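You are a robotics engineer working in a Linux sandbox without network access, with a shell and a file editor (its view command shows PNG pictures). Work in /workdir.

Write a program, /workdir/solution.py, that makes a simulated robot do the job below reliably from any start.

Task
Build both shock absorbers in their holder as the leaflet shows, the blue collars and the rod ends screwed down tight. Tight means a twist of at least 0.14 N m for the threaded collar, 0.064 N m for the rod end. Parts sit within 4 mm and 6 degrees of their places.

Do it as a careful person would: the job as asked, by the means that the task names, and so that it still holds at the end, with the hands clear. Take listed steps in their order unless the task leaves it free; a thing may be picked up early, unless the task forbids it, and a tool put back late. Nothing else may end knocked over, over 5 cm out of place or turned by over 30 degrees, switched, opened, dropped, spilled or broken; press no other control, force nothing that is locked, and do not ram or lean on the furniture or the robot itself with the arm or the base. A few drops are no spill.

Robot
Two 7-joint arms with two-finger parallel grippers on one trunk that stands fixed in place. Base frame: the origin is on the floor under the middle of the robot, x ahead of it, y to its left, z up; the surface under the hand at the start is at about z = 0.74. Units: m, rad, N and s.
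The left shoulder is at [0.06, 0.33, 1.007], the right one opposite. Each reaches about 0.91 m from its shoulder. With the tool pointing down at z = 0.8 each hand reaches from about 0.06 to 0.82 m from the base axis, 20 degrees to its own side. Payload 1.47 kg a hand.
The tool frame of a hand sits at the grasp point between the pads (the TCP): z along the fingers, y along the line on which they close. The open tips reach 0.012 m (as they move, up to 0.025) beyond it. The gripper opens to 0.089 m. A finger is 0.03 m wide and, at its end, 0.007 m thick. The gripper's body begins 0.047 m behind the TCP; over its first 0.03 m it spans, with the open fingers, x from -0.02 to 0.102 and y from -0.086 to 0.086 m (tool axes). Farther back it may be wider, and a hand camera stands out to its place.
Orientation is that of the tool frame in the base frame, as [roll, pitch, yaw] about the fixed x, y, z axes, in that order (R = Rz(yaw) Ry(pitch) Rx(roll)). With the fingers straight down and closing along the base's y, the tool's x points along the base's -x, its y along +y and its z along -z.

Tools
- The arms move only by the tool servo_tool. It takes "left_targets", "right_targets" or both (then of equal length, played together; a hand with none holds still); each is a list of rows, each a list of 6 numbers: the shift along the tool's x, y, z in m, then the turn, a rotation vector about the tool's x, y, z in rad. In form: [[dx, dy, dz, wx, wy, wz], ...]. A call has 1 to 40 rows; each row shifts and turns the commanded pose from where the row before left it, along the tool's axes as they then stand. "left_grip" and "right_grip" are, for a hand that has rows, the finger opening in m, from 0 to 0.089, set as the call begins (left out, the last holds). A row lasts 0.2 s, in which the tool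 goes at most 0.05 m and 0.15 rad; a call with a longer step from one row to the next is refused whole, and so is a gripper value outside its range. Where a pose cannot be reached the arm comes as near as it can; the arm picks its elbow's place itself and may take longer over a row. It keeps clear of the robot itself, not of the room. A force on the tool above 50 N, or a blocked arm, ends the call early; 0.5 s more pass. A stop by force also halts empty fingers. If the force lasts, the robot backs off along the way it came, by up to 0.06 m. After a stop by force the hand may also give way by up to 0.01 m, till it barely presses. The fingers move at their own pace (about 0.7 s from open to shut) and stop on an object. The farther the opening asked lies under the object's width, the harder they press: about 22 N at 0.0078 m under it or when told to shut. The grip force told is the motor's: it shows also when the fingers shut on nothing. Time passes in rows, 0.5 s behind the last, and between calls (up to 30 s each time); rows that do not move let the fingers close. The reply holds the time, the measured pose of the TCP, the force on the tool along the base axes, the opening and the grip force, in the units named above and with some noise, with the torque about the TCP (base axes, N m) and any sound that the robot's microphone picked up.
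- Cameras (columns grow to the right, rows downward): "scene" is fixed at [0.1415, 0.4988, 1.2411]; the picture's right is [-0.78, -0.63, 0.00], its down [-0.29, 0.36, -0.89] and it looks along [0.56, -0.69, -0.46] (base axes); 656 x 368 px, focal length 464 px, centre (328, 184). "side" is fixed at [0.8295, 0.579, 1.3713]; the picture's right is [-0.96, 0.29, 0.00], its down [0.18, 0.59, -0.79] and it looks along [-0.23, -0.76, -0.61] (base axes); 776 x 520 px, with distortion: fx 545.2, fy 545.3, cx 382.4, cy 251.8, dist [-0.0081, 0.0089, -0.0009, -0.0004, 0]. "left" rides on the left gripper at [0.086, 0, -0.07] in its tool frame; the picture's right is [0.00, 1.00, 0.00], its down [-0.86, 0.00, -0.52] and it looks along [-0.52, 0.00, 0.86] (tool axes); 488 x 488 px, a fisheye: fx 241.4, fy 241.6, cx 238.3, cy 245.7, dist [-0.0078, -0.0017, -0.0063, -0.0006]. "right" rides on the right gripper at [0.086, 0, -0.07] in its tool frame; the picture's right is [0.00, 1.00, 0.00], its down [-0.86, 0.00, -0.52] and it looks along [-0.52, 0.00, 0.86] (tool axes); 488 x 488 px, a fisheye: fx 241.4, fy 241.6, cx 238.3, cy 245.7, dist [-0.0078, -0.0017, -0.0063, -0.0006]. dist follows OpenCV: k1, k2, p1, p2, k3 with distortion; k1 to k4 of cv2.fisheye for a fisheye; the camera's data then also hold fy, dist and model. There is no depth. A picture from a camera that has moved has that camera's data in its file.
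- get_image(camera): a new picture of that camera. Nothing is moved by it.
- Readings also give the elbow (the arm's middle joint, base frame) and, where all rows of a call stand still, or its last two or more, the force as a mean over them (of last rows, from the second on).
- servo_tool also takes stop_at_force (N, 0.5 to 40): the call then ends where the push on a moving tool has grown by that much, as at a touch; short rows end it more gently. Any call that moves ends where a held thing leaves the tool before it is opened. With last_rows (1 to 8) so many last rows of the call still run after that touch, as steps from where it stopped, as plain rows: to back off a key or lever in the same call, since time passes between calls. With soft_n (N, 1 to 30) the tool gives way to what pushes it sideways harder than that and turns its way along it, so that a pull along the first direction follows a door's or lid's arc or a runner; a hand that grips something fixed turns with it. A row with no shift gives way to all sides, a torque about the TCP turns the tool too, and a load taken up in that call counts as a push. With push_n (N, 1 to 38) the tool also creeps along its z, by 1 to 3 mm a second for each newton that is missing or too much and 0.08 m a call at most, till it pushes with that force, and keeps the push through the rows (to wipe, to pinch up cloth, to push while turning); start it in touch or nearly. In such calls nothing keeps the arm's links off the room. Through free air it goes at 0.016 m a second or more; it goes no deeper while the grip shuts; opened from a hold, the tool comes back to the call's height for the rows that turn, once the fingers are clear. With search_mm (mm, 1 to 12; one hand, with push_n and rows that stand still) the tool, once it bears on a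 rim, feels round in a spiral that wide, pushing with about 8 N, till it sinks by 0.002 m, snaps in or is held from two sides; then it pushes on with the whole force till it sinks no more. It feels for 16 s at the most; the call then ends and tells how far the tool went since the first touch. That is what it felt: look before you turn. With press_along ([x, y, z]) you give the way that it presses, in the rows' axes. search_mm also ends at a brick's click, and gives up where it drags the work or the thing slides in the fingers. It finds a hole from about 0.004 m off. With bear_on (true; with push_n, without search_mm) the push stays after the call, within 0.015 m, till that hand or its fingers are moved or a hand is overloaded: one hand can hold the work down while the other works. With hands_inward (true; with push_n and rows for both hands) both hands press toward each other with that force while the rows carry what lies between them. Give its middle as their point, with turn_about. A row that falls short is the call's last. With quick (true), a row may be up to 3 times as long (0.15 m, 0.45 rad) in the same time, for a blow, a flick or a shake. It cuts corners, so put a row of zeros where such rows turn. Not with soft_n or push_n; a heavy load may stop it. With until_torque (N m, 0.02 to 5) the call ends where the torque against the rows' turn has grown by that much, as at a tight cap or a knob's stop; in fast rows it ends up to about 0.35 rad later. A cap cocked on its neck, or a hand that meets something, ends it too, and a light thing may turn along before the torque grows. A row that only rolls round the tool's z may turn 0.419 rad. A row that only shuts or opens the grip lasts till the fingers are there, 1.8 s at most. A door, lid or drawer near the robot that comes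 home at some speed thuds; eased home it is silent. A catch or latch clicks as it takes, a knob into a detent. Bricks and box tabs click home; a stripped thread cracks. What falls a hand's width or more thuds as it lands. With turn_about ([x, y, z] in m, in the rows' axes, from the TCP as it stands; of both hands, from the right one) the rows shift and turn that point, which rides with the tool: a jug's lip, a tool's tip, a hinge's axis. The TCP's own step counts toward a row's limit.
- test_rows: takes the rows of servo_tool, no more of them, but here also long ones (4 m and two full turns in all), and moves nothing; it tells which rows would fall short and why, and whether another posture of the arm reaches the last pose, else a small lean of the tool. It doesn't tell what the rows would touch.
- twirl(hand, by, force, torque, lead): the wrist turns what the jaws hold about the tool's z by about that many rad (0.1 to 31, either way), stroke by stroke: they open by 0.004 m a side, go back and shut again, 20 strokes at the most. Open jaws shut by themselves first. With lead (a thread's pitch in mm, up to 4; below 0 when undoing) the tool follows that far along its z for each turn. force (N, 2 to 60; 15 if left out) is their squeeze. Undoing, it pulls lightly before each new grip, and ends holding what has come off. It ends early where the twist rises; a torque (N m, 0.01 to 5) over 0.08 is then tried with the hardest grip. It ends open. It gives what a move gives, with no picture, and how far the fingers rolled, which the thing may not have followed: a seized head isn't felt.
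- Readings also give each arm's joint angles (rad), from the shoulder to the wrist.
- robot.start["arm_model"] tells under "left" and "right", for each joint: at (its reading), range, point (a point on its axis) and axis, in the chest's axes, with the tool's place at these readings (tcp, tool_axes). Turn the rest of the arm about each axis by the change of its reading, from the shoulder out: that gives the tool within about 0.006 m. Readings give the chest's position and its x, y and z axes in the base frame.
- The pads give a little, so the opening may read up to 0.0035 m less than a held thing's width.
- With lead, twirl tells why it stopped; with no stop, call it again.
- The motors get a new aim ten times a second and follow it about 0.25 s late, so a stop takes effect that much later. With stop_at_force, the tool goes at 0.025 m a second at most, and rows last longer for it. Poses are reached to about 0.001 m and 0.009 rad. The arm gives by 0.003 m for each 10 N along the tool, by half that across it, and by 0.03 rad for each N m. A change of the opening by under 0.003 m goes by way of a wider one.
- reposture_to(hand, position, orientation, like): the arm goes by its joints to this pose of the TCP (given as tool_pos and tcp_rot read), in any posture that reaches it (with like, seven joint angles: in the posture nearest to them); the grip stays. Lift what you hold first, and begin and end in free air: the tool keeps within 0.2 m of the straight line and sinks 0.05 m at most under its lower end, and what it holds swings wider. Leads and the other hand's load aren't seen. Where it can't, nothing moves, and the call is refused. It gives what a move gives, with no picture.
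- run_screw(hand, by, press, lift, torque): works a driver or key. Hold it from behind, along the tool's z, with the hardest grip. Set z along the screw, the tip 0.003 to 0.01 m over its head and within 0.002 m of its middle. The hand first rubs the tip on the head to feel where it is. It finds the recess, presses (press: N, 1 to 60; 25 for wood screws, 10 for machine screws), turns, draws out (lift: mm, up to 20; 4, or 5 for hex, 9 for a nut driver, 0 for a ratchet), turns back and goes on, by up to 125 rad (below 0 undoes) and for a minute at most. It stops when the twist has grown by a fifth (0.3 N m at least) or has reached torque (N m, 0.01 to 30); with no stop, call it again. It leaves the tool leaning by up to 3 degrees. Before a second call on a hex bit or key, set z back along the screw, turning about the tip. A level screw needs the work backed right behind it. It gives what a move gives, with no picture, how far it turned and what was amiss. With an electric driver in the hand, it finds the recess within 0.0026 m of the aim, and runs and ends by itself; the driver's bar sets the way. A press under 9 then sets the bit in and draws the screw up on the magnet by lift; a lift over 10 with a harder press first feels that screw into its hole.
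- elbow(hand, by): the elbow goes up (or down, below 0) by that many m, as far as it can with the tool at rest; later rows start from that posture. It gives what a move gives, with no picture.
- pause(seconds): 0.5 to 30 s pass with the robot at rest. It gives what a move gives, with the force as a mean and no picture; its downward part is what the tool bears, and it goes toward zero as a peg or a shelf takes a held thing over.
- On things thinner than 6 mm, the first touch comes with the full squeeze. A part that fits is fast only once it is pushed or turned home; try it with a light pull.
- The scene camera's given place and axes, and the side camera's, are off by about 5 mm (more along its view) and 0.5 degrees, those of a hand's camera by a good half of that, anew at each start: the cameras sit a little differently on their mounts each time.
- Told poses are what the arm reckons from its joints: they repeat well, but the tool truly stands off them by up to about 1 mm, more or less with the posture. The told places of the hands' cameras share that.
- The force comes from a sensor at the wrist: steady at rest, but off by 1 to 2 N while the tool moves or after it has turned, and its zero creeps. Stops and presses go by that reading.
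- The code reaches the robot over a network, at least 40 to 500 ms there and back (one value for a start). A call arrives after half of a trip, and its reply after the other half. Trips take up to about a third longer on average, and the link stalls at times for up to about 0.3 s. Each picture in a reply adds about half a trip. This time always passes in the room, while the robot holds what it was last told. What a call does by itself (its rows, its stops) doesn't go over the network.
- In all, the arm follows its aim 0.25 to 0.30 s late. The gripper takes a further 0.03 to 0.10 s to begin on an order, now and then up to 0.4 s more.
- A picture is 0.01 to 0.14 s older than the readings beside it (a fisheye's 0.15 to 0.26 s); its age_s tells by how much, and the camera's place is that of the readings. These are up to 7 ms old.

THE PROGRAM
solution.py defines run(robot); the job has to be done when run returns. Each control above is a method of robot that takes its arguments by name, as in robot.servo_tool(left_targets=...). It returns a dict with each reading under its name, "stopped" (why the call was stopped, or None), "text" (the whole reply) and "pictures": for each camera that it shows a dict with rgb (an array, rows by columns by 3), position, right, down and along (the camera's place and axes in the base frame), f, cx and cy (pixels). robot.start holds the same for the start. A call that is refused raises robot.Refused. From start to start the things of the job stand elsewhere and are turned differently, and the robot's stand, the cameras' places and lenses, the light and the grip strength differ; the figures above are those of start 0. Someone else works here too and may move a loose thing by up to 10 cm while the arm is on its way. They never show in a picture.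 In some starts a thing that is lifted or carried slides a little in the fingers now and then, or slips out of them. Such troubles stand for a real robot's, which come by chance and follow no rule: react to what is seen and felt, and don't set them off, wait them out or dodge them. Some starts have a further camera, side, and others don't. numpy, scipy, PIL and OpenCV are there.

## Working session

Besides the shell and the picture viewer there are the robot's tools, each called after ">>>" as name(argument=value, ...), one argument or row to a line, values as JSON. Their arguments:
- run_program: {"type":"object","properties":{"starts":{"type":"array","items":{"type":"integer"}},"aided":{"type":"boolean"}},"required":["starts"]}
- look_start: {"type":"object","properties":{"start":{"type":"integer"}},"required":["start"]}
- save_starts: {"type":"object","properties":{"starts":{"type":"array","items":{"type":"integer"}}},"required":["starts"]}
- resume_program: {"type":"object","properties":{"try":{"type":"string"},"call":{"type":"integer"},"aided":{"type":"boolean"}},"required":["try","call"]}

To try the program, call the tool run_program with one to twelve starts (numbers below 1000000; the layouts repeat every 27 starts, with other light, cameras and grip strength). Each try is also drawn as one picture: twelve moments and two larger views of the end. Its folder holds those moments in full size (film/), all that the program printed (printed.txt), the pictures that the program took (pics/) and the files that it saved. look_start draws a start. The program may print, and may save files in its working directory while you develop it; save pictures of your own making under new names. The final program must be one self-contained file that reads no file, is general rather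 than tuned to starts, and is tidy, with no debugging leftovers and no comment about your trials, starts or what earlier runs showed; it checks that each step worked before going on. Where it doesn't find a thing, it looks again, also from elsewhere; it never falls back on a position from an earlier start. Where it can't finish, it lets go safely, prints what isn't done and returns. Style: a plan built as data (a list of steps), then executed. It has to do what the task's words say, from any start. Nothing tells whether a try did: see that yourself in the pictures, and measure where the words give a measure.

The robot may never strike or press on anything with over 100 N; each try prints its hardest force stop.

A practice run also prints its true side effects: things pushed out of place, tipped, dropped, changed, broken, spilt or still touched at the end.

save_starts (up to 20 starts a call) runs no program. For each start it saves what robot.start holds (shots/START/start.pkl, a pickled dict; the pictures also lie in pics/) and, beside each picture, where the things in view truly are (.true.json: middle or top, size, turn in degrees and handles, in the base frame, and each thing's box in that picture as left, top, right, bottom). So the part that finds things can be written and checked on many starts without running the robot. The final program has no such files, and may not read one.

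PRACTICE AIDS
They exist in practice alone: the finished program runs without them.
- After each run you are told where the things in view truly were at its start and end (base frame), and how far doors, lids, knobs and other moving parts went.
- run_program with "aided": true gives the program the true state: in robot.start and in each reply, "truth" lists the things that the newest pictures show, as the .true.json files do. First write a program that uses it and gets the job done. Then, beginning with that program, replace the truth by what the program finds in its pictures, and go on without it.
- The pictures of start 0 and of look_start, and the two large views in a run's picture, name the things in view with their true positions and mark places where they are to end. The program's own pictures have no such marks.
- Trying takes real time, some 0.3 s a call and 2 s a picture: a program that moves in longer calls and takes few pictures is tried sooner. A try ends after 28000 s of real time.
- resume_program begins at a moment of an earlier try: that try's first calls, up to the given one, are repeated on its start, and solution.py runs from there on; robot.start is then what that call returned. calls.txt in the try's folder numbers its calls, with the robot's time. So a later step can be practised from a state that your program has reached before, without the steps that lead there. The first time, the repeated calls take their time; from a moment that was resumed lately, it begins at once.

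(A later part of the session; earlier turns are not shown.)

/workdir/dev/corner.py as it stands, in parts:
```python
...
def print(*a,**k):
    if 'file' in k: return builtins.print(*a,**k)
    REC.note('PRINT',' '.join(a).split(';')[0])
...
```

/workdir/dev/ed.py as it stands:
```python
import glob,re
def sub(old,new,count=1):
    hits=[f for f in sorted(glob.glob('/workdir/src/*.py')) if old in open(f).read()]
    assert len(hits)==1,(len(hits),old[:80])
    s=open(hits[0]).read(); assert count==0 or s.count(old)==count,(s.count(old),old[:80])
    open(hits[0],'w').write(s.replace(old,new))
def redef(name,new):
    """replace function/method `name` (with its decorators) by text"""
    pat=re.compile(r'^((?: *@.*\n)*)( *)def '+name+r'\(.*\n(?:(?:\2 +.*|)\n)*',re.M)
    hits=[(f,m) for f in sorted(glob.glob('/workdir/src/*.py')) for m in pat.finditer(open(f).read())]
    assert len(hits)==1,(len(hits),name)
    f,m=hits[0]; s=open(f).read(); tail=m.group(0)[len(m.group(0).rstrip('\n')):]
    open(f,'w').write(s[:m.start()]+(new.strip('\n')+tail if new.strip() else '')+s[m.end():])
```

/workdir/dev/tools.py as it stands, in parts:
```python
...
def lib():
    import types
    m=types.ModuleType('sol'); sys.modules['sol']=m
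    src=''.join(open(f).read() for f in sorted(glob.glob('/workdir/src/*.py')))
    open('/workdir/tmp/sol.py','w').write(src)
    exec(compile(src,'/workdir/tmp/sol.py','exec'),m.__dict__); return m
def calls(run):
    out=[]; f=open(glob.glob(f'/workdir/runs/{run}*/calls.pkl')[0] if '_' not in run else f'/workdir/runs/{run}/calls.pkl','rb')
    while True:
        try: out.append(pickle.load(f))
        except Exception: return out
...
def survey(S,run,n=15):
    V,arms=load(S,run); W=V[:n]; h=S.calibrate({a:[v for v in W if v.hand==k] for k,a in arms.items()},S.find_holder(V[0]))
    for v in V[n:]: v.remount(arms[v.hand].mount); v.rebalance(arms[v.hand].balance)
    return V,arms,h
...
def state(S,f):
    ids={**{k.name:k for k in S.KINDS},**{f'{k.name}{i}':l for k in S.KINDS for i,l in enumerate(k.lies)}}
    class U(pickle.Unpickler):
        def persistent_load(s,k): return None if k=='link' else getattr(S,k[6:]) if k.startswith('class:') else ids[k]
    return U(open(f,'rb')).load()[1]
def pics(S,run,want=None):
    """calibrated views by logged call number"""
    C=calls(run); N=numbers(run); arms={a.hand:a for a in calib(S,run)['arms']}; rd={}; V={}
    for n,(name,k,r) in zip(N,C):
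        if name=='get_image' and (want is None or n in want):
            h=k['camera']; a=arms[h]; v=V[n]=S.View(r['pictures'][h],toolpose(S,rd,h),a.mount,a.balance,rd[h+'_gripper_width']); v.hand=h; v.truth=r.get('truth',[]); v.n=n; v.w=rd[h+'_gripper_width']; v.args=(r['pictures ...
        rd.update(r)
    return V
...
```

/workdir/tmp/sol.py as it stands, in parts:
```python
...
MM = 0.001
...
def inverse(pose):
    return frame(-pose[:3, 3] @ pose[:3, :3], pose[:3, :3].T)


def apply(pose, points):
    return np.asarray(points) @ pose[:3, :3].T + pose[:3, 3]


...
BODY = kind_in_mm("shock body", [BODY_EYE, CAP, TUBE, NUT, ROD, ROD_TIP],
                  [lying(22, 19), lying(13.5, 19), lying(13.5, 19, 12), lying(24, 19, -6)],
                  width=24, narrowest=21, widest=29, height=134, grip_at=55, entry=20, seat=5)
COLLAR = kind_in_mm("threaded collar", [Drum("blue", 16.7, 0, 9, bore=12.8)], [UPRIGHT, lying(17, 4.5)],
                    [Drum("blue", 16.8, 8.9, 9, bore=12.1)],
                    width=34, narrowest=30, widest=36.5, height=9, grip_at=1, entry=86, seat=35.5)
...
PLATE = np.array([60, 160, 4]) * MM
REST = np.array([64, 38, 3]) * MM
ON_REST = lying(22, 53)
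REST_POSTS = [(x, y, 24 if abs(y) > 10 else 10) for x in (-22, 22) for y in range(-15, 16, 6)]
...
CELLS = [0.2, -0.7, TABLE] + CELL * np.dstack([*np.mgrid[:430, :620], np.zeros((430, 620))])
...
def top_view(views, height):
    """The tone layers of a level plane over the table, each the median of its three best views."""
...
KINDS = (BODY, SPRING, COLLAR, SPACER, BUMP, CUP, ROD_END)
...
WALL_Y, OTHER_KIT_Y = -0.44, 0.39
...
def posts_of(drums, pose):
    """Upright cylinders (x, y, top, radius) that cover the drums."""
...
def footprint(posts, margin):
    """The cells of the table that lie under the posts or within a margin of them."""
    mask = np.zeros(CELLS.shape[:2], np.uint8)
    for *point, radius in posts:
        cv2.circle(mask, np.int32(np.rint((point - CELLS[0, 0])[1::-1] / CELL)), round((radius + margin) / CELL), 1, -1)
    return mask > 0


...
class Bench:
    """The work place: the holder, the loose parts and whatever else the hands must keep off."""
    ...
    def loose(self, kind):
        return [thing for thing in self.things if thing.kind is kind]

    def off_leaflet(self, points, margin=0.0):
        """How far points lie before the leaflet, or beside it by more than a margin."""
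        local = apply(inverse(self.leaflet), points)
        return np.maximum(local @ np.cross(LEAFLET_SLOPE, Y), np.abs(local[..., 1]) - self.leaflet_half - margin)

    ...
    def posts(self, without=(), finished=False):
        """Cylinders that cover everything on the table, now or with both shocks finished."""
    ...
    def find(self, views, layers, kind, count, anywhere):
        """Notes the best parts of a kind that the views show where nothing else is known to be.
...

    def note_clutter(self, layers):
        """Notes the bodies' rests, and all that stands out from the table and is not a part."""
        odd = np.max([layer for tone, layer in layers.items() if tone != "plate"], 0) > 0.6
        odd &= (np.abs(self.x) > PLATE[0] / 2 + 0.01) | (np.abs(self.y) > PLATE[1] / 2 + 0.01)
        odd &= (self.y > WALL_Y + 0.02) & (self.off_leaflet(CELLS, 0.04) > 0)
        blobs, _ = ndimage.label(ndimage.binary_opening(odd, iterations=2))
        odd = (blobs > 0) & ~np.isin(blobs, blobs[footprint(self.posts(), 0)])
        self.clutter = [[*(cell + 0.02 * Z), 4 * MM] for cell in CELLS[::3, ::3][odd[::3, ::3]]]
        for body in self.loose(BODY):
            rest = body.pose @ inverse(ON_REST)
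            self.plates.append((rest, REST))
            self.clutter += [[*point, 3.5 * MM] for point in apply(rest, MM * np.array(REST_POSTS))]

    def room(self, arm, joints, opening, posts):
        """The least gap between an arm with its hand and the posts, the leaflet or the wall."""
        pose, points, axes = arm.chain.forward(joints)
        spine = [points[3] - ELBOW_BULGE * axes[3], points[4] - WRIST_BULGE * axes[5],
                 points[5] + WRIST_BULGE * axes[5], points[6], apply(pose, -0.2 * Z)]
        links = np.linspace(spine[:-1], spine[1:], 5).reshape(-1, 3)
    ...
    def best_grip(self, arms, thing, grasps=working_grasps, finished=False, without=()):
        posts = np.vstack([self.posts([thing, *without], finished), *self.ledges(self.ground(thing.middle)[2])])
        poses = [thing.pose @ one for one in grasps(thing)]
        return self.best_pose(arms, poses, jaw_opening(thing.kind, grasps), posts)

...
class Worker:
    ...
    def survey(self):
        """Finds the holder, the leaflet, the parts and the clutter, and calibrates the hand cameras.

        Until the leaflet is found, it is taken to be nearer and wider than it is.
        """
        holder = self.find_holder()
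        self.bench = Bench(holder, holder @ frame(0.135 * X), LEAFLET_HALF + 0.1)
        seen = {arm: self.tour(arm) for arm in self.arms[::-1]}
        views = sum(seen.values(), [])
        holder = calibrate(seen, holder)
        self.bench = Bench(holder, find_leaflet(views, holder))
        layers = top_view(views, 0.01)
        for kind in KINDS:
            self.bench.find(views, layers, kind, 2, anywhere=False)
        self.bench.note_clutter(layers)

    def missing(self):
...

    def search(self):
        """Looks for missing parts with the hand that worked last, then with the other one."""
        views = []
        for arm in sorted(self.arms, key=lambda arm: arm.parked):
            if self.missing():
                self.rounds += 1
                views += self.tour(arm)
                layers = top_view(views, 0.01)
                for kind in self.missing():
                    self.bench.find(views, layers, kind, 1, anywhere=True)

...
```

```bash
cd /workdir && cat src/h_build.py
```

```text
# ---------------------------------------------------------------- building

TUBE_GRASPS = {"left": grasp(BODY, 3 * DEG, 40 * DEG), "right": grasp(BODY, -30 * DEG, 40 * DEG)}
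COLLAR_PITCH, COLLAR_TRAVEL, COLLAR_TWIST = 1.5 * MM, 4.3 * MM, 0.14
ROD_END_PITCH, ROD_END_TRAVEL, ROD_END_TWIST = 1.0 * MM, 6.0 * MM, 0.064


class Builder(Worker):
    """The steps of the leaflet."""

    def measure_hold(self, arm, view):
        """Corrects how the part is thought to sit in the fingers. Returns whether it was seen well."""
        kind, guess, across = arm.held.kind, view.tool @ arm.held.pose, view.tool[:3, 1]
        along = guess[:3, 2]
        ahead = np.cross(across, along)
        shifts, turns = [0.6 * MM * across, 2 * MM * ahead], []
        if kind in (BODY, SPRING):
            turns.append((7 if arm.held.strayed and kind is BODY else 3) * DEG * across)
        if kind is BODY:
            shifts.append(1.5 * MM * along)
            turns += [1.5 * DEG * ahead, (13 if arm.held.strayed else 0.3) * DEG * along]
        pads = (inverse(arm.held.pose) @ [0, 0, 0.02, 1])[2] * along
        share, seen = fit([view], drums_outline(kind.face), guess, freedom(shifts, turns, about=pads))
        if share > 0.45:
            arm.held.pose = inverse(view.tool) @ seen
        return share > 0.45

    def meeting_place(self, giver, take):
        """A pose for the held part in the air, where both hands reach it from their own sides."""
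        give, taker = inverse(giver.held.pose), self.other(giver)
        down, across = unit(take[:3, 2] + give[:3, 2]), unit(take[:3, 2] - give[:3, 2]) * giver.side
        for yaw, tilt, y in product((0, 15, -15), (20, 10, 30, 0), (0.04, -0.02)):
            meeting = frame([self.bench.holder[0, 3] - 0.17, y, TABLE + 0.18],
                            turn(yaw * DEG * Z) @ turn(tilt * DEG * Y) @ [np.cross(down, across), across, -down])
            if all(self.route(arm, arm.chain.posture(arm.perch), meeting @ hold, 0.05)
                   for arm, hold in ((giver, give), (taker, take), (taker, take @ frame(-0.08 * Z)))):
                return meeting
        raise Trouble("the hands cannot meet")

    def hand_over(self, giver, take):
        """Passes a part to the other hand, which takes it in the given grasp."""
        taker, kind = self.other(giver), giver.held.kind
        for _ in range(3):
            meeting = self.meeting_place(giver, take)
            self.visit(giver, meeting @ inverse(giver.held.pose))
            self.measure_hold(giver, giver.look())
            if angle_between(meeting, giver.load) < 7 * DEG:
                break
        self.travel(taker, giver.load @ take @ frame(-0.08 * Z), 0.05)
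        taker.move(giver.load @ take @ frame(-0.03 * Z))
        giver.check_hold()
        share, seen = fit([taker.look()], drums_outline(kind.face), giver.load,
                          freedom(2 * MM * giver.load[:3, :2].T, DEG * giver.load[:3, :2].T))
        part = seen if share > 0.4 and not giver.held.inverted else giver.load
        taker.move(part @ take @ frame(-0.026 * Z))
        taker.glide(part @ take, stride=5 * MM, stop_at_force=5)
        taker.grip(0.0)
        taken = kind.narrowest < taker.opening < kind.widest + MM
        keeper, leaver = (taker, giver) if taken else (giver, taker)
        keeper.held = replace(giver.held, pose=inverse(keeper.pose) @ part)
        leaver.held = None
        leaver.grip(0.05)
        leaver.move(leaver.aim @ frame(-0.08 * Z))
        self.park(leaver)
        if not taken:
            raise Trouble(f"the other hand missed the {kind.name}")

    def turn_over(self, giver):
        """Passes a ring that is upside down to the other hand, which holds it from the right side."""
        kind, taker = giver.held.kind, self.other(giver)
        azimuth = heading(inverse(giver.held.pose @ end_over_end(kind))[:3, 0])
        self.hand_over(giver, end_over_end(kind) @ grasp(kind, azimuth + giver.side * 90 * DEG, 40 * DEG))
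        taker.held = replace(taker.held, pose=taker.held.pose @ end_over_end(kind), inverted=False)
        raise Trouble(f"the {kind.name} was upside down")

    def stand_body(self, hand):
        """Stands a body in a socket, its eye in the slot.

        The nut shows how a body is turned only to a sixth of a turn,
        so one that did not go in is taken anew, turned by that much.
        """
        shock, yaw = self.bench.shocks[hand], heading(self.bench.holder[:3, 0])
        helper = self.arms[HANDS.index(hand)]
        arm = self.other(helper)
        if arm.held:
            roll = 60 * DEG * arm.side if arm.held.strayed else 0.0
            arm.held = replace(arm.held, pose=arm.held.pose @ frame(rotation=turn(roll * Z)), strayed=True)
            self.hand_over(arm, cap_grasp(0.0))
        if not helper.held:
            self.fetch(BODY, shock, [helper])
        self.hand_over(helper, TUBE_GRASPS[arm.hand])
        self.visit(arm, shock.at(0.045, yaw) @ inverse(arm.held.pose))
        for twist in (0, 5, -5):
            self.measure_hold(arm, arm.look())
            arm.move(shock.at(0.03, yaw + twist * DEG) @ inverse(arm.held.pose), stride=5 * MM)
            for _ in islice(arm.nudges(shock.foot, 1.7 * MM), 7):
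                touched = arm.feel(-0.032 * Z, 5, stride=2 * MM)
                if touched and arm.load[2, 3] < TABLE + BODY.seat + 8 * MM:
                    arm.feel(-0.008 * Z, 10, stride=MM)
                if touched and arm.load[2, 3] < TABLE + BODY.seat + 4.5 * MM:
                    return self.leave_in_place(arm, shock, BODY)
            arm.move(shifted(arm.aim, 0.025 * Z), stride=5 * MM)
        raise Trouble("the body did not go into its socket")

    def leave_in_place(self, arm, shock, kind):
        shock.parts.append(kind)
        arm.release()
        arm.rise(0.18)

    def line_up(self, arm, shock, tool_pose):
        """Sees the rod's tip and the held part in one picture, and brings the part over the tip."""
        kind = arm.held.kind
        axes = (tool_pose @ arm.held.pose)[:3, :3]
        behind = -(kind.width / 2 + 0.01) * level(heading(tool_pose[:3, 0]))
        self.visit(arm, frame(shock.foot + behind + 0.153 * Z, axes) @ inverse(arm.held.pose))
        view = arm.look()
        if not self.measure_hold(arm, view) and not arm.held.regripped:
            arm.held.regripped = True
            raise Trouble(f"the {kind.name} sits badly in the fingers")
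        share, body = fit([view], drums_outline([ROD_TIP]), shock.at(BODY.seat), freedom([1.5 * MM * X, 1.5 * MM * Y]))
        shock.fitter, shock.rod = arm, np.r_[body[:2, 3], TABLE] if share > 0.6 else shock.foot
        arm.move(*[frame(shock.rod + height * Z, axes) @ inverse(arm.held.pose) for height in (0.153, 0.145)])

    def lower(self, arm, height, stride):
        """Lowers the held part till it touches, or its foot is at a height. Returns the height that it got to."""
        arm.feel((TABLE + height - arm.load[2, 3]) * Z, 3, stride)
        return arm.load[2, 3] - TABLE

    def centre_on_nut(self, arm, shock):
        """Lowers a ring round the rod and sees it and the nut side by side. Returns where the tube's axis is."""
        self.lower(arm, arm.held.kind.entry + 9 * MM, 5 * MM)
        view = arm.look()
        self.measure_hold(arm, view)
        guess = frame(shock.rod + BODY.seat * Z, self.bench.holder[:3, :3])
        share, body = fit([view], drums_outline([NUT_FACE]), guess, freedom([MM * X, MM * Y], [5 * DEG * Z]))
        return body[:3, 3] if share > 0.6 else shock.rod

    def guide_down(self, arm, shock):
        """Feels the held part on to the shock and lowers it to its seat."""
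        kind = arm.held.kind
        for axis in arm.nudges(self.centre_on_nut(arm, shock) if kind.entry < 0.13 else shock.rod, 1.05 * MM):
            if self.lower(arm, kind.entry - 9 * MM, 1.3 * MM) < kind.entry - 7 * MM:
                break
        else:
            raise Trouble(f"the {kind.name} did not go on")
        for nudge in MM * SEARCH_PATTERN[1:]:
            if self.lower(arm, kind.seat - 6 * MM, 2.5 * MM) < kind.seat + 3 * MM:
                return
            arm.move(shifted(arm.aim, np.r_[(axis + nudge - arm.load[:3, 3])[:2], 2 * MM]))
        raise Trouble(f"the {kind.name} did not go down")

    def fell_into_place(self, arm, kind, seated):
        """Feels whether a part that slipped on the shock has come to its seat, after a squeeze that may free it."""
        for height in (kind.entry - kind.seat - 2 * MM, 2 * MM):
            arm.grip(jaw_opening(kind))
            if arm.glide(shifted(seated, height * Z), stride=4 * MM, stop_at_force=4):
                return False
            arm.grip(kind.narrowest - 2 * MM)
        return arm.opening > kind.narrowest

    def slide_on(self, kind, hand):
        """Takes a part over the rod and down to its seat. A collar that is upside down slides past its thread."""
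        shock = self.bench.shocks[hand]
        arm = self.fetch(kind, shock, self.fitters(kind, shock))
        if arm.held.inverted:
            self.turn_over(arm)
        poses = [shock.at(kind.seat, yaw) @ inverse(arm.held.pose) for yaw in ALL_ROUND]
        choice = self.bench.best_pose([arm], poses, jaw_opening(kind), self.bench.posts_around(shock))
        if choice is None:
            raise Trouble(f"there is no room to fit the {kind.name}")
        self.line_up(arm, shock, choice[1])
        try:
            self.guide_down(arm, shock)
        except Trouble:
            if arm.held or not self.fell_into_place(arm, kind, choice[1]):
                raise
        if kind is COLLAR and arm.held and arm.held.strayed and arm.load[2, 3] < TABLE + kind.seat - 2.6 * MM:
            arm.held.inverted = True
            arm.move(at_least(arm.aim, 0.2), stride=5 * MM)
            self.turn_over(arm)
        self.leave_in_place(arm, shock, kind)

    def stroke_poses(self, shock):
        """The arm that can turn farthest round a collar, and its azimuths at the start and the end."""
        posts = self.bench.posts_around(shock)
        poses = [shock.at(COLLAR.seat) @ grasp(COLLAR, azimuth, 40 * DEG) for azimuth in ALL_ROUND]
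        arcs = []
        for arm in self.arms:
            free = [self.bench.merit(arm, pose, jaw_opening(COLLAR), posts) > 1.9 for pose in poses]
            arcs += [(arm, *ALL_ROUND[run][[-1, 0]]) for run in ndimage.find_objects(ndimage.label(free)[0])]
        arcs = [arc for arc in arcs if arc[1] - arc[2] > 20 * DEG]
        if not arcs:
            raise Trouble("there is no room to turn the collar")
        return max(arcs, key=lambda arc: arc[1] - arc[2])

    def tighten_collar(self, hand):
        """Turns the collar down stroke by stroke, until it stands against more than the twist asked for.

        Near the thread's end the strokes are short, since the torque reading drifts as the wrist turns.
        """
        shock = self.bench.shocks[hand]
        arm, start, end = self.stroke_poses(shock)
        seat, snug, opening = shock.at(COLLAR.seat), False, COLLAR.width + 7 * MM

        def pose(angle):
            depth = min(shock.sunk + COLLAR_PITCH * angle / (2 * np.pi), COLLAR_TRAVEL - 0.7 * MM)
            return shifted(seat, -depth * Z) @ grasp(COLLAR, start - angle, 40 * DEG)

        def arc(begin, finish, step):
            return [pose(angle) for angle in np.linspace(begin, finish, int(abs(finish - begin) / step) + 2)[1:]]

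        def twist():
            return arm.torque(shock.foot)[2]

        self.visit(arm, at_least(pose(0), 0.18), opening)
        arm.move(shifted(pose(0), 0.015 * Z))
        arm.glide(pose(0), stride=3 * MM, stop_at_force=5)
        for _ in range(int(6 * np.pi / (start - end)) + 14):
            free = arm.force
            arm.grip(COLLAR.width - 1.5 * MM)
            across = arm.aim[:3, 1]
            seat = shifted(seat, np.clip((arm.force - free) @ across, -3, 3) * 0.3 * MM * across)
            hardest = relaxed = twist()
            if snug:
                for angle in np.arange(4, 25, 2.5) * DEG:
                    arm.glide(pose(angle), rest=2, grip=0.0)
                    hardest = max(hardest, twist())
                    if hardest - relaxed > 1.5 * COLLAR_TWIST:
                        break
            stroke = np.clip(2 * np.pi * (COLLAR_TRAVEL - shock.sunk) / COLLAR_PITCH, 30 * DEG, start - end)
            stopped = not snug and arm.glide(*arc(0, stroke, 0.1), grip=0.0, until_torque=1.2 * COLLAR_TWIST)
            span, turned = arm.opening, wrapped(start - heading(arm.aim[:3, 0]))
            shock.sunk += COLLAR_PITCH * turned / (2 * np.pi)
            arm.grip(opening)
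            if not -2 * MM < span - COLLAR.width < 3 * MM:
                raise Trouble("the fingers came off the collar")
            if hardest - (relaxed + twist()) / 2 > 1.25 * COLLAR_TWIST:
                arm.rise(0.18)
                return
            snug = stopped and turned < 45 * DEG or shock.sunk > 1.05 * COLLAR_TRAVEL
            arm.move(*arc(turned, 0, 0.135))
        raise Trouble("the collar did not get tight")

    def holds_fast(self, arm):
        """Whether the held rod end resists being swayed to and fro."""
        middle, torques = arm.aim, []
        for side in (1, -1):
            arm.glide(middle @ frame(2 * MM * side * Y), stride=MM, rest=3)
            torques.append(arm.torque(middle[:3, 3]))
        arm.glide(middle)
        return abs((torques[0] - torques[1]) @ middle[:3, 0]) > 0.08

    def start_rod_end(self, hand):
        """Sets a rod end on the rod and turns it until the thread has caught."""
        shock = self.bench.shocks[hand]
        arm = self.fetch(ROD_END, shock, self.fitters(ROD_END, shock))
        ahead = heading(shock.foot - arm.chain.shoulder)
        self.line_up(arm, shock, frame(shock.foot, attitude(ahead + 100 * DEG, 0.0)))
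        for axis in arm.nudges(shock.rod, 1.2 * MM):
            if self.lower(arm, 0.132, 0.8 * MM) > 0.134:
                helix = [shifted(swung(arm.aim, axis, -angle * Z), -ROD_END_PITCH * angle / (2 * np.pi) * Z)
                         for angle in np.linspace(0, 220 * DEG, 29)]
                arm.move(*helix[1:])
                if self.holds_fast(arm):
                    shock.parts.append(ROD_END)
                    return arm.release()
                arm.move(*helix[::-1])
        raise Trouble("the rod end's thread did not catch")

    def tighten_rod_end(self, hand):
        """Twirls the rod end down turn by turn, until the twist is well over what is asked for."""
        shock = self.bench.shocks[hand]
        if ROD_END not in shock.parts:
            self.start_rod_end(hand)
        arm, rises, tight = shock.fitter, 0, False
        place = shock.rod + (ROD_END.seat - ROD_END_TRAVEL / 2) * Z + grasp(ROD_END, 0.0, 0.0)[:3, 3]
        for turns in range(1, 11):
            arm.move(frame(place, attitude(heading(arm.aim[:3, 0]), 0.0)), stride=5 * MM)
            rises = rises + 1 if arm.twirl(2 * np.pi, ROD_END_PITCH, 1.5 * ROD_END_TWIST) else 0
            tight = rises >= (1 if turns * ROD_END_PITCH > 0.8 * ROD_END_TRAVEL else 2)
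            if tight or arm.opening < ROD_END.width / 2:
                break
        if not tight:
            arm.grip(0.0)
            if arm.opening < ROD_END.width / 2:
                shock.parts.remove(ROD_END)
        arm.grip(jaw_opening(ROD_END))
        arm.rise(0.21)
        if not tight:
            raise Trouble("the rod end did not get tight")


# ---------------------------------------------------------------- the plan

@dataclass
class Step:
    title: str
    action: callable
    arguments: tuple = ()
    attempts: int = 12


def make_plan():
    plan = [Step("look over the bench", Builder.survey, attempts=3), Step("make room", Builder.make_room)]
    plan += [Step(f"stand the {side} body", Builder.stand_body, (side,)) for side in HANDS[::-1]]
    for side in HANDS:
        plan += [Step(f"fit the {side} collar", Builder.slide_on, (COLLAR, side)),
                 Step(f"tighten the {side} collar", Builder.tighten_collar, (side,), attempts=5)]
    plan += [Step(f"fit the {side} {kind.name}", Builder.slide_on, (kind, side))
             for kind in (SPACER, BUMP, SPRING, CUP) for side in HANDS]
    for side in HANDS:
        plan += [Step(f"start the {side} rod end", Builder.start_rod_end, (side,)),
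                 Step(f"tighten the {side} rod end", Builder.tighten_rod_end, (side,), attempts=3)]
    return plan + [Step("take the hands away", Builder.clear_hands)]


def carry_out(builder, step):
    """Tries a step until it works. Returns whether it did."""
    for attempt in range(step.attempts):
        try:
            if attempt:
                builder.recover()
            step.action(builder, *step.arguments)
            return True
        except (Trouble, ValueError) as trouble:
            print(f"{step.title}: {trouble}")
    return False


def run(robot):
    builder = Builder(robot)
    plan = make_plan()
    for index, step in enumerate(plan):
        if not carry_out(builder, step):
            for last in (Step("put down what is held", Builder.recover, attempts=2), plan[-1]):
                carry_out(builder, last)
            print("Not done:", "; ".join(left.title for left in plan[index:]))
            return
    print("Both shock absorbers are built.")
```

```bash
cd /workdir && cat tmp/t.py; grep -n "def top_view" -A28 src/*.py; head -c 2500 runs/044_start241/printed.txt
```

```text
from tools import *
import re,collections
S=lib(); globals().update({k:v for k,v in vars(S).items() if not k.startswith('__')})
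from scipy.cluster.hierarchy import fclusterdata
n=0; out=[]; real=[]
for d in sorted(glob.glob('/workdir/runs/0[2-4]*_*')):
    fs=sorted(glob.glob(d+'/state*.pkl'),key=lambda f:int(re.findall(r'\d+',f)[-1]))
    if len(fs)<2 or not fs[0].endswith('state0.pkl'): continue
    try: b=state(S,fs[1])['bench']; C=np.array([c for c in b.clutter if c[3]>3.9*MM]); P=[np.array(posts_of(t.kind.drums,t.pose)) for t in b.things]
    except Exception as e: continue
    n+=1; lab=fclusterdata(C[:,:2],0.01,'distance')
    for l in set(lab):
        c=C[lab==l]; g=[(cdist(c[:,:2],p[:,:2])-p[:,3]).min() for p in P]; m=apply(inverse(b.holder),c[:,:3]).mean(0)/MM
        isreal=m[1]>365 or (abs(m[0]-110)<25 and abs(abs(m[1])-262)<25)
        if isreal: real.append(round(min(g)/MM))
        elif min(g)<0.06: out.append(f"{d.split('/')[-1]} {b.things[np.argmin(g)].kind.name.split()[-1]} gap{min(g)/MM:.0f} n{len(c)} {m[:2].round()}")
print(n,sorted(real)[:15]); print('; '.join(out))
src/d_find.py:61:def top_view(views, height):
src/d_find.py-62-    """The tone layers of a level plane over the table, each the median of its three best views."""
src/d_find.py-63-    points = CELLS + height * Z
src/d_find.py-64-    merits = np.zeros((3, *points.shape[:2]))
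src/d_find.py-65-    best = np.zeros((*merits.shape, len(LAYERS)), np.uint8)
src/d_find.py-66-    for view in views:
src/d_find.py-67-        pixels = np.float32(view.project(points))
src/d_find.py-68-        merit = (cv2.remap(view.clear, pixels, None, cv2.INTER_LINEAR) > 0.99) * sharpness(view, points)
src/d_find.py-69-        better = np.nonzero(merit > merits.min(0))
src/d_find.py-70-        worst = (merits.argmin(0)[better], *better)
src/d_find.py-71-        merits[worst], best[worst] = merit[better], cv2.remap(view.layers, pixels, None, cv2.INTER_LINEAR)[better]
src/d_find.py-72-    sharpest = np.take_along_axis(best, merits.argmax(0)[None, ..., None], 0)[0]
src/d_find.py-73-    merged = np.float32(np.where(merits.all(0)[..., None], np.sort(best, 0)[1], sharpest)) / 255
src/d_find.py-74-    return {tone: merged[..., channels].mean(2) for tone, channels in LAYERS.items()}
src/d_find.py-75-
src/d_find.py-76-
src/d_find.py-77-def contrast(layer, shape, band):
src/d_find.py-78-    """At each place, how much more of the layer lies inside the shape than in a band around it."""
src/d_find.py-79-    around = cv2.dilate(shape, disc(band)) - shape
src/d_find.py-80-    kernel = shape / max(shape.sum(), 1) - around / max(around.sum(), 1)
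src/d_find.py-81-    return np.atleast_3d(cv2.filter2D(layer, -1, kernel, borderType=cv2.BORDER_CONSTANT)).max(2)
src/d_find.py-82-
src/d_find.py-83-
src/d_find.py-84-def find_holder(view):
src/d_find.py-85-    """The pose of the pale plate on the green mat, or None."""
src/d_find.py-86-    pale = top_view([view], PLATE[2])["plate"]
src/d_find.py-87-    matches = []
src/d_find.py-88-    for yaw in np.arange(-20, 21, 5) * DEG:
src/d_find.py-89-        plate = (np.abs((CELLS[:91, :111] - CELLS[45, 55]) @ turn(yaw * Z)) < PLATE / 2).all(2)
stand the right body: the shock body lies where there is no room to grip it
stand the right body: the shock body lies where there is no room to grip it
stand the right body: the shock body lies where there is no room to grip it
stand the right body: the shock body lies where there is no room to grip it
stand the right body: the shock body lies where there is no room to grip it
stand the right body: the shock body lies where there is no room to grip it
stand the right body: the shock body lies where there is no room to grip it
stand the right body: the shock body lies where there is no room to grip it
stand the right body: the shock body lies where there is no room to grip it
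stand the right body: the shock body lies where there is no room to grip it
stand the right body: the shock body lies where there is no room to grip it
stand the right body: the shock body lies where there is no room to grip it
Not done: stand the right body; stand the left body; fit the left collar; tighten the left collar; fit the right collar; tighten the right collar; fit the left preload spacer; fit the right preload spacer; fit the left bump stop; fit the right bump stop; fit the left coil spring; fit the right coil spring; fit the left spring cup; fit the right spring cup; start the left rod end; tighten the left rod end; start the right rod end; tighten the right rod end; take the hands away
```

```bash
cd /workdir && grep -n "^REST\|^ON_REST\|^CELL" src/*.py; cat > tmp/t2.py <<'EOF'
from tools import *
import re,collections
S=lib(); globals().update({k:v for k,v in vars(S).items() if not k.startswith('__')})
from scipy.cluster.hierarchy import fclusterdata
n=0; G=collections.defaultdict(list); R=collections.defaultdict(list)
for d in sorted(glob.glob('/workdir/runs/0[2-4]*_*')):
    fs=sorted(glob.glob(d+'/state*.pkl'),key=lambda f:int(re.findall(r'\d+',f)[-1]))
    if len(fs)<2 or not fs[0].endswith('state0.pkl'): continue
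    try: b=state(S,fs[1])['bench']; C=np.array([c for c in b.clutter if c[3]>3.9*MM]); P=[np.array(posts_of(t.kind.drums,t.pose)) for t in b.things]
    except Exception as e: continue
    n+=1; lab=fclusterdata(C[:,:2],0.01,'distance')
    for l in set(lab):
        c=C[lab==l]; g=[(cdist(c[:,:2],p[:,:2])-p[:,3]).min(1) for p in P]; m=apply(inverse(b.holder),c[:,:3]).mean(0)/MM
        i=np.argmin([x.min() for x in g]); k=b.things[i].kind.name.split()[-1]
        isreal=m[1]>365 or (abs(m[0]-110)<25 and abs(abs(m[1])-262)<25)
        if g[i].min()<0.07: (R if isreal else G)[k].append((round(g[i].min()/MM),round(g[i].max()/MM)))
print(n)
for k,v in G.items(): print('ghost',k,len(v),'near',np.percentile([a for a,b in v],[0,50,90,100]),'far',np.percentile([b for a,b in v],[0,50,90,100]), sorted(v) if k=='body' else '')
for k,v in R.items(): print('real',k,len(v),sorted(a for a,b in v)[:6])
EOF
./py tmp/t2.py | cut -c1-700
```

```text
src/b_parts.py:87:REST = np.array([64, 38, 3]) * MM
src/b_parts.py:88:ON_REST = lying(22, 53)
src/b_parts.py:89:REST_POSTS = [(x, y, 24 if abs(y) > 10 else 10) for x in (-22, 22) for y in range(-15, 16, 6)]
src/d_find.py:3:CELL = 2 * MM
src/d_find.py:4:CELLS = [0.2, -0.7, TABLE] + CELL * np.dstack([*np.mgrid[:430, :620], np.zeros((430, 620))])
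93
ghost body 640 near [0. 1. 1. 7.] far [ 0.  1.  1. 10.] [(0, 0), (0, 0), (0, 0), (0, 0), (0, 0), (0, 0), (0, 0), (0, 0), (0, 0), (0, 0), (0, 0), (0, 0), (1, 1), (1, 1), (1, 1), (1, 1), (1, 1), (1, 1), (1, 1), (1, 1), (1, 1), (1, 1), (1, 1), (1, 1), (1, 1), (1, 1), (1, 1), (1, 1), (1, 1), (1, 1), (1, 1), (1, 1), (1, 1), (1, 1), (1, 1), (1, 1), (1, 1), (1, 1), (1, 1), (1, 1), (1, 1), (1, 1), (1, 1), (1, 1), (1, 1), (1, 1), (1, 1), (1, 1), (1, 1), (1, 1), (1, 1), (1, 1), (1, 1), (1, 1), (1, 1), (1, 1), (1, 1), (1, 1), (1, 1), (1, 1), (1, 1), (1, 1), (1, 1), (1, 1), (1, 1), (1, 1), (1, 1), (1, 1), (1, 1), (1, 1), (1, 1), (1, 1), (1, 1), (1, 1), (1, 1), (1, 1), (1, 1), (1, 1), (1, 1), (1, 1), (1,
ghost spring 21 near [ 5. 14. 30. 50.] far [10. 20. 60. 76.] 
ghost collar 1 near [19. 19. 19. 19.] far [39. 39. 39. 39.] 
real end 51 [19, 19, 20, 21, 26, 27]
real spacer 45 [24, 25, 26, 26, 27, 27]
real spring 24 [20, 35, 36, 36, 37, 37]
real cup 22 [28, 28, 36, 38, 40, 40]
real collar 44 [14, 14, 15, 16, 16, 17]
real stop 39 [25, 25, 25, 34, 35, 35]
real body 3 [46, 46, 46]
```

```bash
cd /workdir && cat > tmp/e.py <<'EOF'
from ed import *
redef('note_clutter','''
    def note_clutter(self, layers):
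        """Notes the bodies' rests, and all that stands out from the table and is not a part.

        Seen aslant, a part smears out beyond its footprint, most of all a body up on its rest.
        """
        odd = np.max([layer for tone, layer in layers.items() if tone != "plate"], 0) > 0.6
        odd &= (np.abs(self.x) > PLATE[0] / 2 + 0.01) | (np.abs(self.y) > PLATE[1] / 2 + 0.01)
        odd &= (self.y > WALL_Y + 0.02) & (self.off_leaflet(CELLS, 0.04) > 0)
        blobs, _ = ndimage.label(ndimage.binary_opening(odd, iterations=2))
        odd = (blobs > 0) & ~np.isin(blobs, blobs[footprint(self.posts(), 0)]) & ~footprint(self.posts(), 0.012)
        for body in self.loose(BODY):
            rest = body.pose @ inverse(ON_REST)
            self.plates.append((rest, REST))
            self.clutter += [[*point, 3.5 * MM] for point in apply(rest, MM * np.array(REST_POSTS))]
            odd &= ~footprint(posts_of(BODY.drums, body.pose), 0.03)
        self.clutter += [[*(cell + 0.02 * Z), 4 * MM] for cell in CELLS[::3, ::3][odd[::3, ::3]]]
''')
sub('''            self.bench.find(views, layers, kind, 2, anywhere=False)
''','''            self.bench.find(views, layers, kind, 2, anywhere=False)
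        self.search(anywhere=False)
''')
sub('def search(self):','def search(self, anywhere=True):')
sub('self.bench.find(views, layers, kind, 1, anywhere=True)','self.bench.find(views, layers, kind, 1, anywhere)')
EOF
./py tmp/e.py && ./fin && cat dev/hook.py dev/common.py dev/full.py && cat > tmp/t3.py <<'EOF'
from tools import *
S=lib(); globals().update({k:v for k,v in vars(S).items() if not k.startswith('__') and k not in('survey',)})
import tools
V,arms,h=tools.survey(S,'044_start241',15)
st=state(S,'/workdir/runs/044_start241/state41.pkl'); old=st['bench']; A=st['arms']
V=[v for n,v in sorted(pics(S,'044_start241',set(range(42))).items())][1:]
print(len(V))
b=Bench(old.holder,old.leaflet); L=top_view(V,0.01)
for k in KINDS: b.find(V,L,k,2,False)
b.note_clutter(L)
print(len(old.clutter),len(b.clutter))
for bb in (old,b):
    print([[bool(bb.best_grip([a],t)) for a in A] for t in bb.loose(BODY)])
EOF
./py tmp/t3.py
```

```text
unused ['__call__'] 1896

# ---- development hook
import pickle,sys,time as _time,os
class Rec:
    def __init__(s,robot,start=None):
        s._r=robot; s.Refused=robot.Refused; s.start=start or robot.start; s.n=0; s.f=open('calls.log','w',buffering=1); s.pk=open('calls.pkl','wb'); s.t0=_time.time(); s.last=robot.start
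        pickle.dump(('start',{},s.start),s.pk)
    def __getattr__(s,name):
        def call(**k):
            s.n+=1
            try: r=getattr(s._r,name)(**k)
            except s.Refused as e:
                s.n-=1; print("#",name,"REFUSED",e,file=s.f); raise
            pickle.dump((name,k,r),s.pk); s.pk.flush(); s.last=r
            h=k.get('hand') or ('left' if 'left_targets' in k else 'right')
            o={a:(len(b) if a.endswith('targets') else (round(b,4) if isinstance(b,float) else b)) for a,b in k.items() if a not in('like','position','orientation','hand','turn_about','press_along')}
            o=' '.join(f"{a.replace('left_','').replace('right_','').replace('targets','n')}={b}" for a,b in o.items())
            if 'clock' in r:
                Rm=Rotation.from_euler('xyz',r[h+'_tcp_rot']).as_matrix()
                print(f"{s.n} t{r['clock']} {name[:5]} {h[0]} {o} p{[round(v*1000,1) for v in r[h+'_tool_pos']]} az{np.degrees(np.arctan2(Rm[0,1],-Rm[1,1])):.1f} l{np.degrees(np.arccos(-Rm[2,2])):.1f} F{r[h+'_wrist_force']} T{r[h+'_wrist_torque']} w{r[h+'_gripper_width']*1000:.1f}/{r[h+'_finger_force']}".replace(', ',','),
                      *[f'{a}={b}' for a,b in r.items() if b and not a.startswith(('left','right','chest','text','pictures','truth','clock','stopped in'))],file=s.f)
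            else: print(s.n,name,o,file=s.f)
            return r
        return call
    def note(s,*a): print('#',*a,file=s.f)
    def truth(s,*names):
        for t in s.last.get('truth',[]):
            if any(n in t['name'] for n in names): s.note('TRUE',t['name'],t['centre'],t['yaw'],t['tilt'],t['foot_top_z'])
def fmt(pose): return str((pose[:3,3]*1000).round(1).tolist())+' z'+str(pose[:3,2].round(3).tolist())+f' yaw{heading(pose[:3,0])/DEG:.1f}'

def rep(a,g): a.reposture(g,a.chain.posture(g))
# ---- development wrapper: logs, truth comparison, resume
import builtins,traceback
RESUME=None
_IDS={**{k.name:k for k in KINDS},**{f'{k.name}{i}':l for k in KINDS for i,l in enumerate(k.lies)}}
class _P(pickle.Pickler):
    def persistent_id(s,o):
        if isinstance(o,Link): return 'link'
        if isinstance(o,type) and globals().get(o.__name__) is o and o is not Rotation: return 'class:'+o.__name__
        for k,v in _IDS.items():
            if v is o: return k
class _U(pickle.Unpickler):
    def persistent_load(s,k): return s.link if k=='link' else globals()[k[6:]] if k.startswith('class:') else _IDS[k]
def _true(kind,pose):
    mid=apply(pose,kind.height/2*Z); T=[t for t in REC.seen if t['name']==kind.name]
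    if not T: return 'no truth'
    t=min(T,key=lambda t:np.linalg.norm(t['centre']-mid))
    return f"err{((mid-t['centre'])/MM).round(1).tolist()} true yaw{t['yaw']} tilt{t['tilt']}"
def _wrap(cls,name,after):
    if not hasattr(cls,name): return
    f=getattr(cls,name)
    def g(s,*a,**k):
        r=f(s,*a,**k); after(s,r,*a); return r
    setattr(cls,name,g)
def _look(s,r): REC.seen=REC.last.get('truth',[])
_wrap(Arm,'look',_look)
_wrap(Worker,'sight',lambda s,r,arm,t,*a:REC.note('sight',t.kind.name,r,fmt(t.pose),_true(t.kind,t.pose)))
_wrap(Builder,'measure_hold',lambda s,r,arm,*a:REC.note('hold',arm.held.kind.name,fmt(arm.load),_true(arm.held.kind,arm.load)))
_wrap(Builder,'line_up',lambda s,r,arm,shock,*a:REC.note('axis off',((shock.rod-shock.foot)[:2]/MM).round(1)))
_wrap(Worker,'survey',lambda s,r:[REC.note('holder',fmt(s.bench.holder),'leaflet',fmt(inverse(s.bench.holder)@s.bench.leaflet))]+[REC.note(t.kind.name,fmt(t.pose),round(t.score,2)) for t in s.bench.things])
_fit=fit
def fit(*a,**k):
    sh,p=_fit(*a,**k); REC.note(f'fit {sh:.2f} moved',((p-a[2])[:3,3]/MM).round(1),(rotvec(p[:3,:3]@a[2][:3,:3].T)/DEG).round(1)); return sh,p
_identify=identify
def identify(*a,**k):
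    t=_identify(*a,**k); REC.note(f'identify {t.kind.name} {t.score:.2f}'); return t
def print(*a,**k):
    if 'file' not in k: REC.note('PRINT',*a)
    builtins.print(*a,**k)
_carry=carry_out
def carry_out(builder,step):
    REC.note('=====',step.title,f'(after call {REC.n})')
    try: _P(open(f'state{REC.n}.pkl','wb')).dump((step.title,{k:v for k,v in vars(builder).items()}))
    except Exception as e: REC.note('no state',repr(e))
    return _carry(builder,step)
_run=run
def run(robot):
    global REC,Builder,make_plan
    if RESUME:
        src,n=RESUME; st=pickle.load(open(f'/workdir/runs/{src}/calls.pkl','rb'))[2]
        REC=Rec(robot,{**st,**{k:v for k,v in robot.start.items() if k!='pictures'}}); REC.n=n; REC.seen=[]
        b=Builder(REC); u=_U(open(f'/workdir/runs/{src}/state{n}.pkl','rb')); u.link=b.arms[0].link
        title,state=u.load()
        for new,old in zip(b.arms,state['arms']): vars(old).update({**vars(new),**vars(old)})
        vars(b).update(state); plan=make_plan(); plan=plan[[s.title for s in plan].index(title):]
        make_plan=lambda:plan[:STEPS]; Builder=lambda r:b
    else: REC=Rec(robot); REC.seen=[]
    try: _run(REC)
    except Exception: REC.note(traceback.format_exc()); builtins.print(traceback.format_exc()[-400:])
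STEPS=99
16
892 898
[[False, False], [True, True]]
[[True, True], [True, True]]
```

```bash
cd /workdir && cat tmp/colstat.py; grep -n "STEP\|^[a-z#]" runs/044_start239/calls.log | head -30
```

```text
import glob,re,sys,numpy as np
out=[]
for f in sorted(glob.glob(f'/workdir/runs/{sys.argv[1]}_*/calls.log')):
    T=re.split(r'# ===== ',open(f).read())
    for blk in T:
        if not re.match(r'tighten the \w+ collar',blk): continue
        L=[l for l in blk.split('\n') if ' az' in l]; az=[float(re.search(r' az(\S+)',l)[1]) for l in L]; tz=[eval(re.search(r' T(\S+)',l)[1])[2] for l in L]
        tot=0; stops=[]; dr=[]; arcs=[]; test=[]
        for i,l in enumerate(L):
            if 'until_torque' in l:
                d=(az[i-1]-az[i]+180)%360-180; tot+=d; arcs.append(d)
                if 'torque grew' in l: stops.append(round(tot))
                elif i+1<len(L): dr.append(tz[i+1]-tz[i-2])
            if 'n=3 grip=0.0 ' in l: test.append(tz[i])
        t=[float(re.search(r' t(\S+)',l)[1]) for l in L]
        if arcs: out.append(f"{f.split('/')[3][9:]}{blk[12]}:{tot:.0f}/{max(arcs):.0f} d{np.median(dr) if dr else 0:+.2f} s{len(stops)} t{len(test)} {t[-1]-t[0]:.0f}s"+(' !' if 'PRINT' in blk else ''))
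print('; '.join(out))
1:# ===== look over the bench (after call 0)
10:# fit 1.00 moved [ 2.4  1.5 -1.9] [0.  0.  0.2]
44:# holder [629.2, -59.4, 740.1] z[0.0, 0.0, 1.0] yaw0.1 leaflet [165.2, -0.8, 0.0] z[0.0, 0.0, 1.0] yaw-0.0
45:# shock body [529.3, -241.4, 762.0] z[0.972, 0.233, 0.0] yaw0.0 0.74
46:# shock body [446.7, -18.3, 762.0] z[0.934, -0.358, 0.0] yaw0.0 0.71
47:# coil spring [746.5, 1.8, 740.0] z[0.0, 0.0, 1.0] yaw0.0 0.85
48:# coil spring [537.1, -361.8, 740.0] z[0.0, 0.0, 1.0] yaw0.0 0.76
49:# threaded collar [598.3, 147.7, 740.0] z[0.0, 0.0, 1.0] yaw0.0 0.74
50:# threaded collar [717.5, -115.7, 740.0] z[0.0, 0.0, 1.0] yaw0.0 0.71
51:# preload spacer [634.0, 271.0, 740.0] z[0.0, 0.0, 1.0] yaw0.0 0.77
52:# preload spacer [453.0, -308.0, 740.0] z[0.0, 0.0, 1.0] yaw0.0 0.72
53:# bump stop [647.2, 118.7, 740.0] z[0.0, 0.0, 1.0] yaw0.0 0.78
54:# bump stop [693.8, -407.7, 740.0] z[0.0, 0.0, 1.0] yaw0.0 0.67
55:# spring cup [694.8, 92.8, 740.0] z[0.0, 0.0, 1.0] yaw0.0 0.83
56:# spring cup [749.1, -176.0, 740.0] z[0.0, 0.0, 1.0] yaw0.0 0.81
57:# rod end [670.7, 161.9, 740.0] z[0.0, 0.0, 1.0] yaw145.5 0.78
58:# rod end [663.9, -353.3, 740.0] z[0.0, 0.0, 1.0] yaw169.5 0.66
59:# ===== make room (after call 41)
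64:# fit 0.98 moved [0.4 2.7 0. ] [0. 0. 0.]
65:# sight coil spring True [747.0, 4.5, 740.0] z[0.0, 0.0, 1.0] yaw0.0 no truth
79:# sight rod end True [671.3, 162.0, 740.0] z[0.0, 0.0, 1.0] yaw139.5 no truth
88:# ===== stand the right body (after call 66)
94:# sight shock body True [528.6, -240.2, 762.0] z[0.972, 0.233, 0.0] yaw0.0 no truth
101:# fit 0.71 moved [-1.9  2.5 -1.4] [ 1.4  1.  -1.1]
102:# hold shock body [457.7, 42.5, 919.0] z[0.373, 0.396, 0.839] yaw-81.4 no truth
107:# fit 0.84 moved [ 1.3 -2.   0.3] [-1.2  0.3  0.4]
114:# reposture_to REFUSED it found no way there; nothing moved
119:# fit 0.85 moved [ 1.1  0.2 -1. ] [ 0.3 -0.7  0. ]
120:# hold shock body [630.7, -101.5, 784.4] z[-0.016, -0.006, 1.0] yaw0.0 no truth
127:# ===== stand the left body (after call 97)
```

```bash
cd /workdir && ./py - <<'EOF'
import re
T=re.split(r'# ===== ',open('runs/044_start239/calls.log').read())
for blk in T:
    if blk.startswith('tighten the right collar'):
        L=[l for l in blk.split('\n') if ' az' in l]
        print(len(L))
        for l in L[-46:]:
            print(l.split()[0], re.search(r' n=(\d+)',l)[1], 'U' if 'until_torque' in l else '-', 'az',re.search(r' az(\S+)',l)[1],'Tz',eval(re.search(r' T(\S+)',l)[1])[2],'F',re.search(r' F(\S+)',l)[1],re.search(r' w(\S+)',l)[1],'STOP' if 'grew' in l else '')
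EOF
grep -n "def torque" -A8 src/e_arm.py
```

```text
133
332 5 - az 135.2 Tz 0.02 F [0.2,0.2,-0.1] 41.3/0.0 
333 1 - az 135.0 Tz 0.02 F [0.1,0.0,0.0] 33.9/4.7 
334 15 U az 78.9 Tz 0.16 F [1.3,-0.8,-0.1] 33.9/26.0 STOP
335 1 - az 78.8 Tz 0.17 F [1.7,-0.5,-0.8] 41.3/0.2 
336 9 - az 135.2 Tz -0.01 F [0.1,-0.3,0.0] 41.3/0.1 
337 1 - az 135.1 Tz -0.01 F [-0.2,-0.1,0.3] 34.3/5.6 
338 15 U az 82.1 Tz 0.17 F [1.1,-0.3,-0.2] 34.3/26.0 STOP
339 1 - az 82.1 Tz 0.18 F [1.7,-0.4,-0.8] 40.9/0.1 
340 9 - az 134.9 Tz 0.02 F [0.0,0.1,-0.1] 40.9/0.0 
341 1 - az 134.8 Tz 0.01 F [0.1,0.1,-0.1] 34.7/7.7 
342 15 U az 80.8 Tz 0.14 F [0.9,-0.8,-0.4] 34.7/26.4 STOP
343 1 - az 80.8 Tz 0.15 F [1.5,-0.3,-0.6] 40.9/0.0 
344 9 - az 135.3 Tz 0.01 F [0.1,-0.1,0.1] 40.9/0.0 
345 1 - az 135.2 Tz 0.0 F [0.0,0.0,0.2] 34.7/7.8 
346 15 U az 85.6 Tz 0.18 F [1.4,-0.4,-0.3] 34.7/26.9 STOP
347 1 - az 85.5 Tz 0.15 F [1.5,-0.5,-0.8] 40.9/0.0 
348 8 - az 134.9 Tz -0.02 F [0.1,-0.3,-0.4] 40.9/0.0 
349 1 - az 134.9 Tz -0.01 F [0.0,-0.1,-0.1] 33.6/5.8 
350 15 U az 86.1 Tz 0.13 F [1.0,-0.3,0.1] 33.6/26.3 STOP
351 1 - az 86.1 Tz 0.14 F [1.6,-0.3,-0.6] 40.9/0.0 
352 8 - az 134.9 Tz 0.03 F [0.1,0.1,-0.1] 40.9/0.1 
353 1 - az 134.9 Tz 0.02 F [-0.1,0.2,0.2] 34.7/8.5 
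354 14 U az 78.8 Tz 0.15 F [1.7,-0.3,-0.9] 34.7/26.5 STOP
355 1 - az 78.8 Tz 0.16 F [1.7,-0.6,-0.8] 40.9/0.0 
356 9 - az 135.2 Tz -0.02 F [-0.1,-0.2,0.0] 40.9/0.0 
357 1 - az 135.2 Tz -0.01 F [-0.1,-0.2,0.0] 34.7/7.5 
358 8 U az 93.6 Tz 0.14 F [1.5,-0.3,-0.3] 34.7/26.8 
359 1 - az 93.6 Tz 0.12 F [1.2,-0.2,-0.7] 40.9/0.1 
360 7 - az 134.9 Tz -0.01 F [-0.1,0.1,0.0] 40.9/0.1 
361 1 - az 134.8 Tz 0.0 F [-0.1,-0.1,0.0] 34.3/7.9 
362 6 U az 105.3 Tz 0.13 F [1.1,1.8,-0.3] 34.3/26.0 
363 1 - az 104.8 Tz 0.1 F [1.0,-0.2,-0.5] 40.3/0.1 
364 6 - az 134.8 Tz 0.01 F [0.2,0.1,0.3] 40.3/0.0 
365 1 - az 134.7 Tz 0.02 F [0.0,-0.1,0.0] 34.3/5.1 
366 6 U az 119.4 Tz 0.07 F [0.4,-0.4,0.9] 34.3/26.3 STOP
367 1 - az 119.4 Tz 0.03 F [0.6,-0.1,-0.2] 40.9/0.0 
368 4 - az 134.6 Tz 0.0 F [0.1,-0.1,0.4] 40.3/0.0 
369 1 - az 135.1 Tz -0.01 F [0.0,0.2,0.1] 34.7/8.0 
370 3 - az 131.1 Tz 0.1 F [0.6,-0.3,0.2] 34.7/26.4 
371 3 - az 128.5 Tz 0.01 F [0.8,-0.3,0.0] 34.3/25.9 
372 3 - az 126.1 Tz 0.09 F [1.3,-0.7,-0.1] 33.9/24.8 
373 3 - az 123.6 Tz 0.18 F [2.2,-0.4,0.0] 33.9/24.8 
374 3 - az 121.5 Tz 0.17 F [2.3,0.4,-0.1] 33.6/24.5 
375 3 - az 118.9 Tz 0.22 F [1.4,-0.3,0.9] 33.6/24.6 
376 1 - az 118.4 Tz 0.02 F [0.6,-0.1,-0.1] 40.9/0.0 
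377 8 - az 118.4 Tz 0.03 F [0.8,-0.3,-0.3] 40.9/0.1 
173:    def torque(self, about):
174-        return self.reading("wrist_torque") + np.cross(self.pose[:3, 3] - about, self.force)
175-
176-    @property
177-    def lag(self):
178-        return np.linalg.norm((self.pose - self.aim)[:3, 3])
179-
180-    @property
181-    def parked(self):
```

```bash
cd /workdir && cat > dev/hide.py <<'EOF'

_find=Bench.find
def _hiding(s,views,layers,kind,count,anywhere):
    _find(s,views,layers,kind,count,anywhere)
    if count==2 and kind in (COLLAR,BODY):
        t=s.loose(kind)[-1]; s.things.remove(t); print('hid',kind.name,fmt(t.pose))
    elif count==1: print('again',kind.name,[fmt(t.pose) for t in s.loose(kind)][1:])
Bench.find=_hiding
_mp=make_plan
def make_plan(): p=_mp(); return p[:4]+p[-1:]
EOF
(timeout 550 ./mockall | tail -8 | cut -c1-200); ./mk dev/full.py dev/hide.py
```

```text
0 ok 4; 2 ok 1; 4 ok 1; 6 ok 2; 8 ok 1; 10 ok 2; 12 ok 2; 14 ok 3; 16 ok 3; 18 ok 2; 20 ok 1; 22 ok 3; 24 ok 2; 26 ok 1; 1 ok 1; 3 ok 1; 5 ok 3; 7 ok 3; 9 ok 1; 11 ok 3; 13 ok 1; 15 ok 3; 17 ok 1; 19 
```

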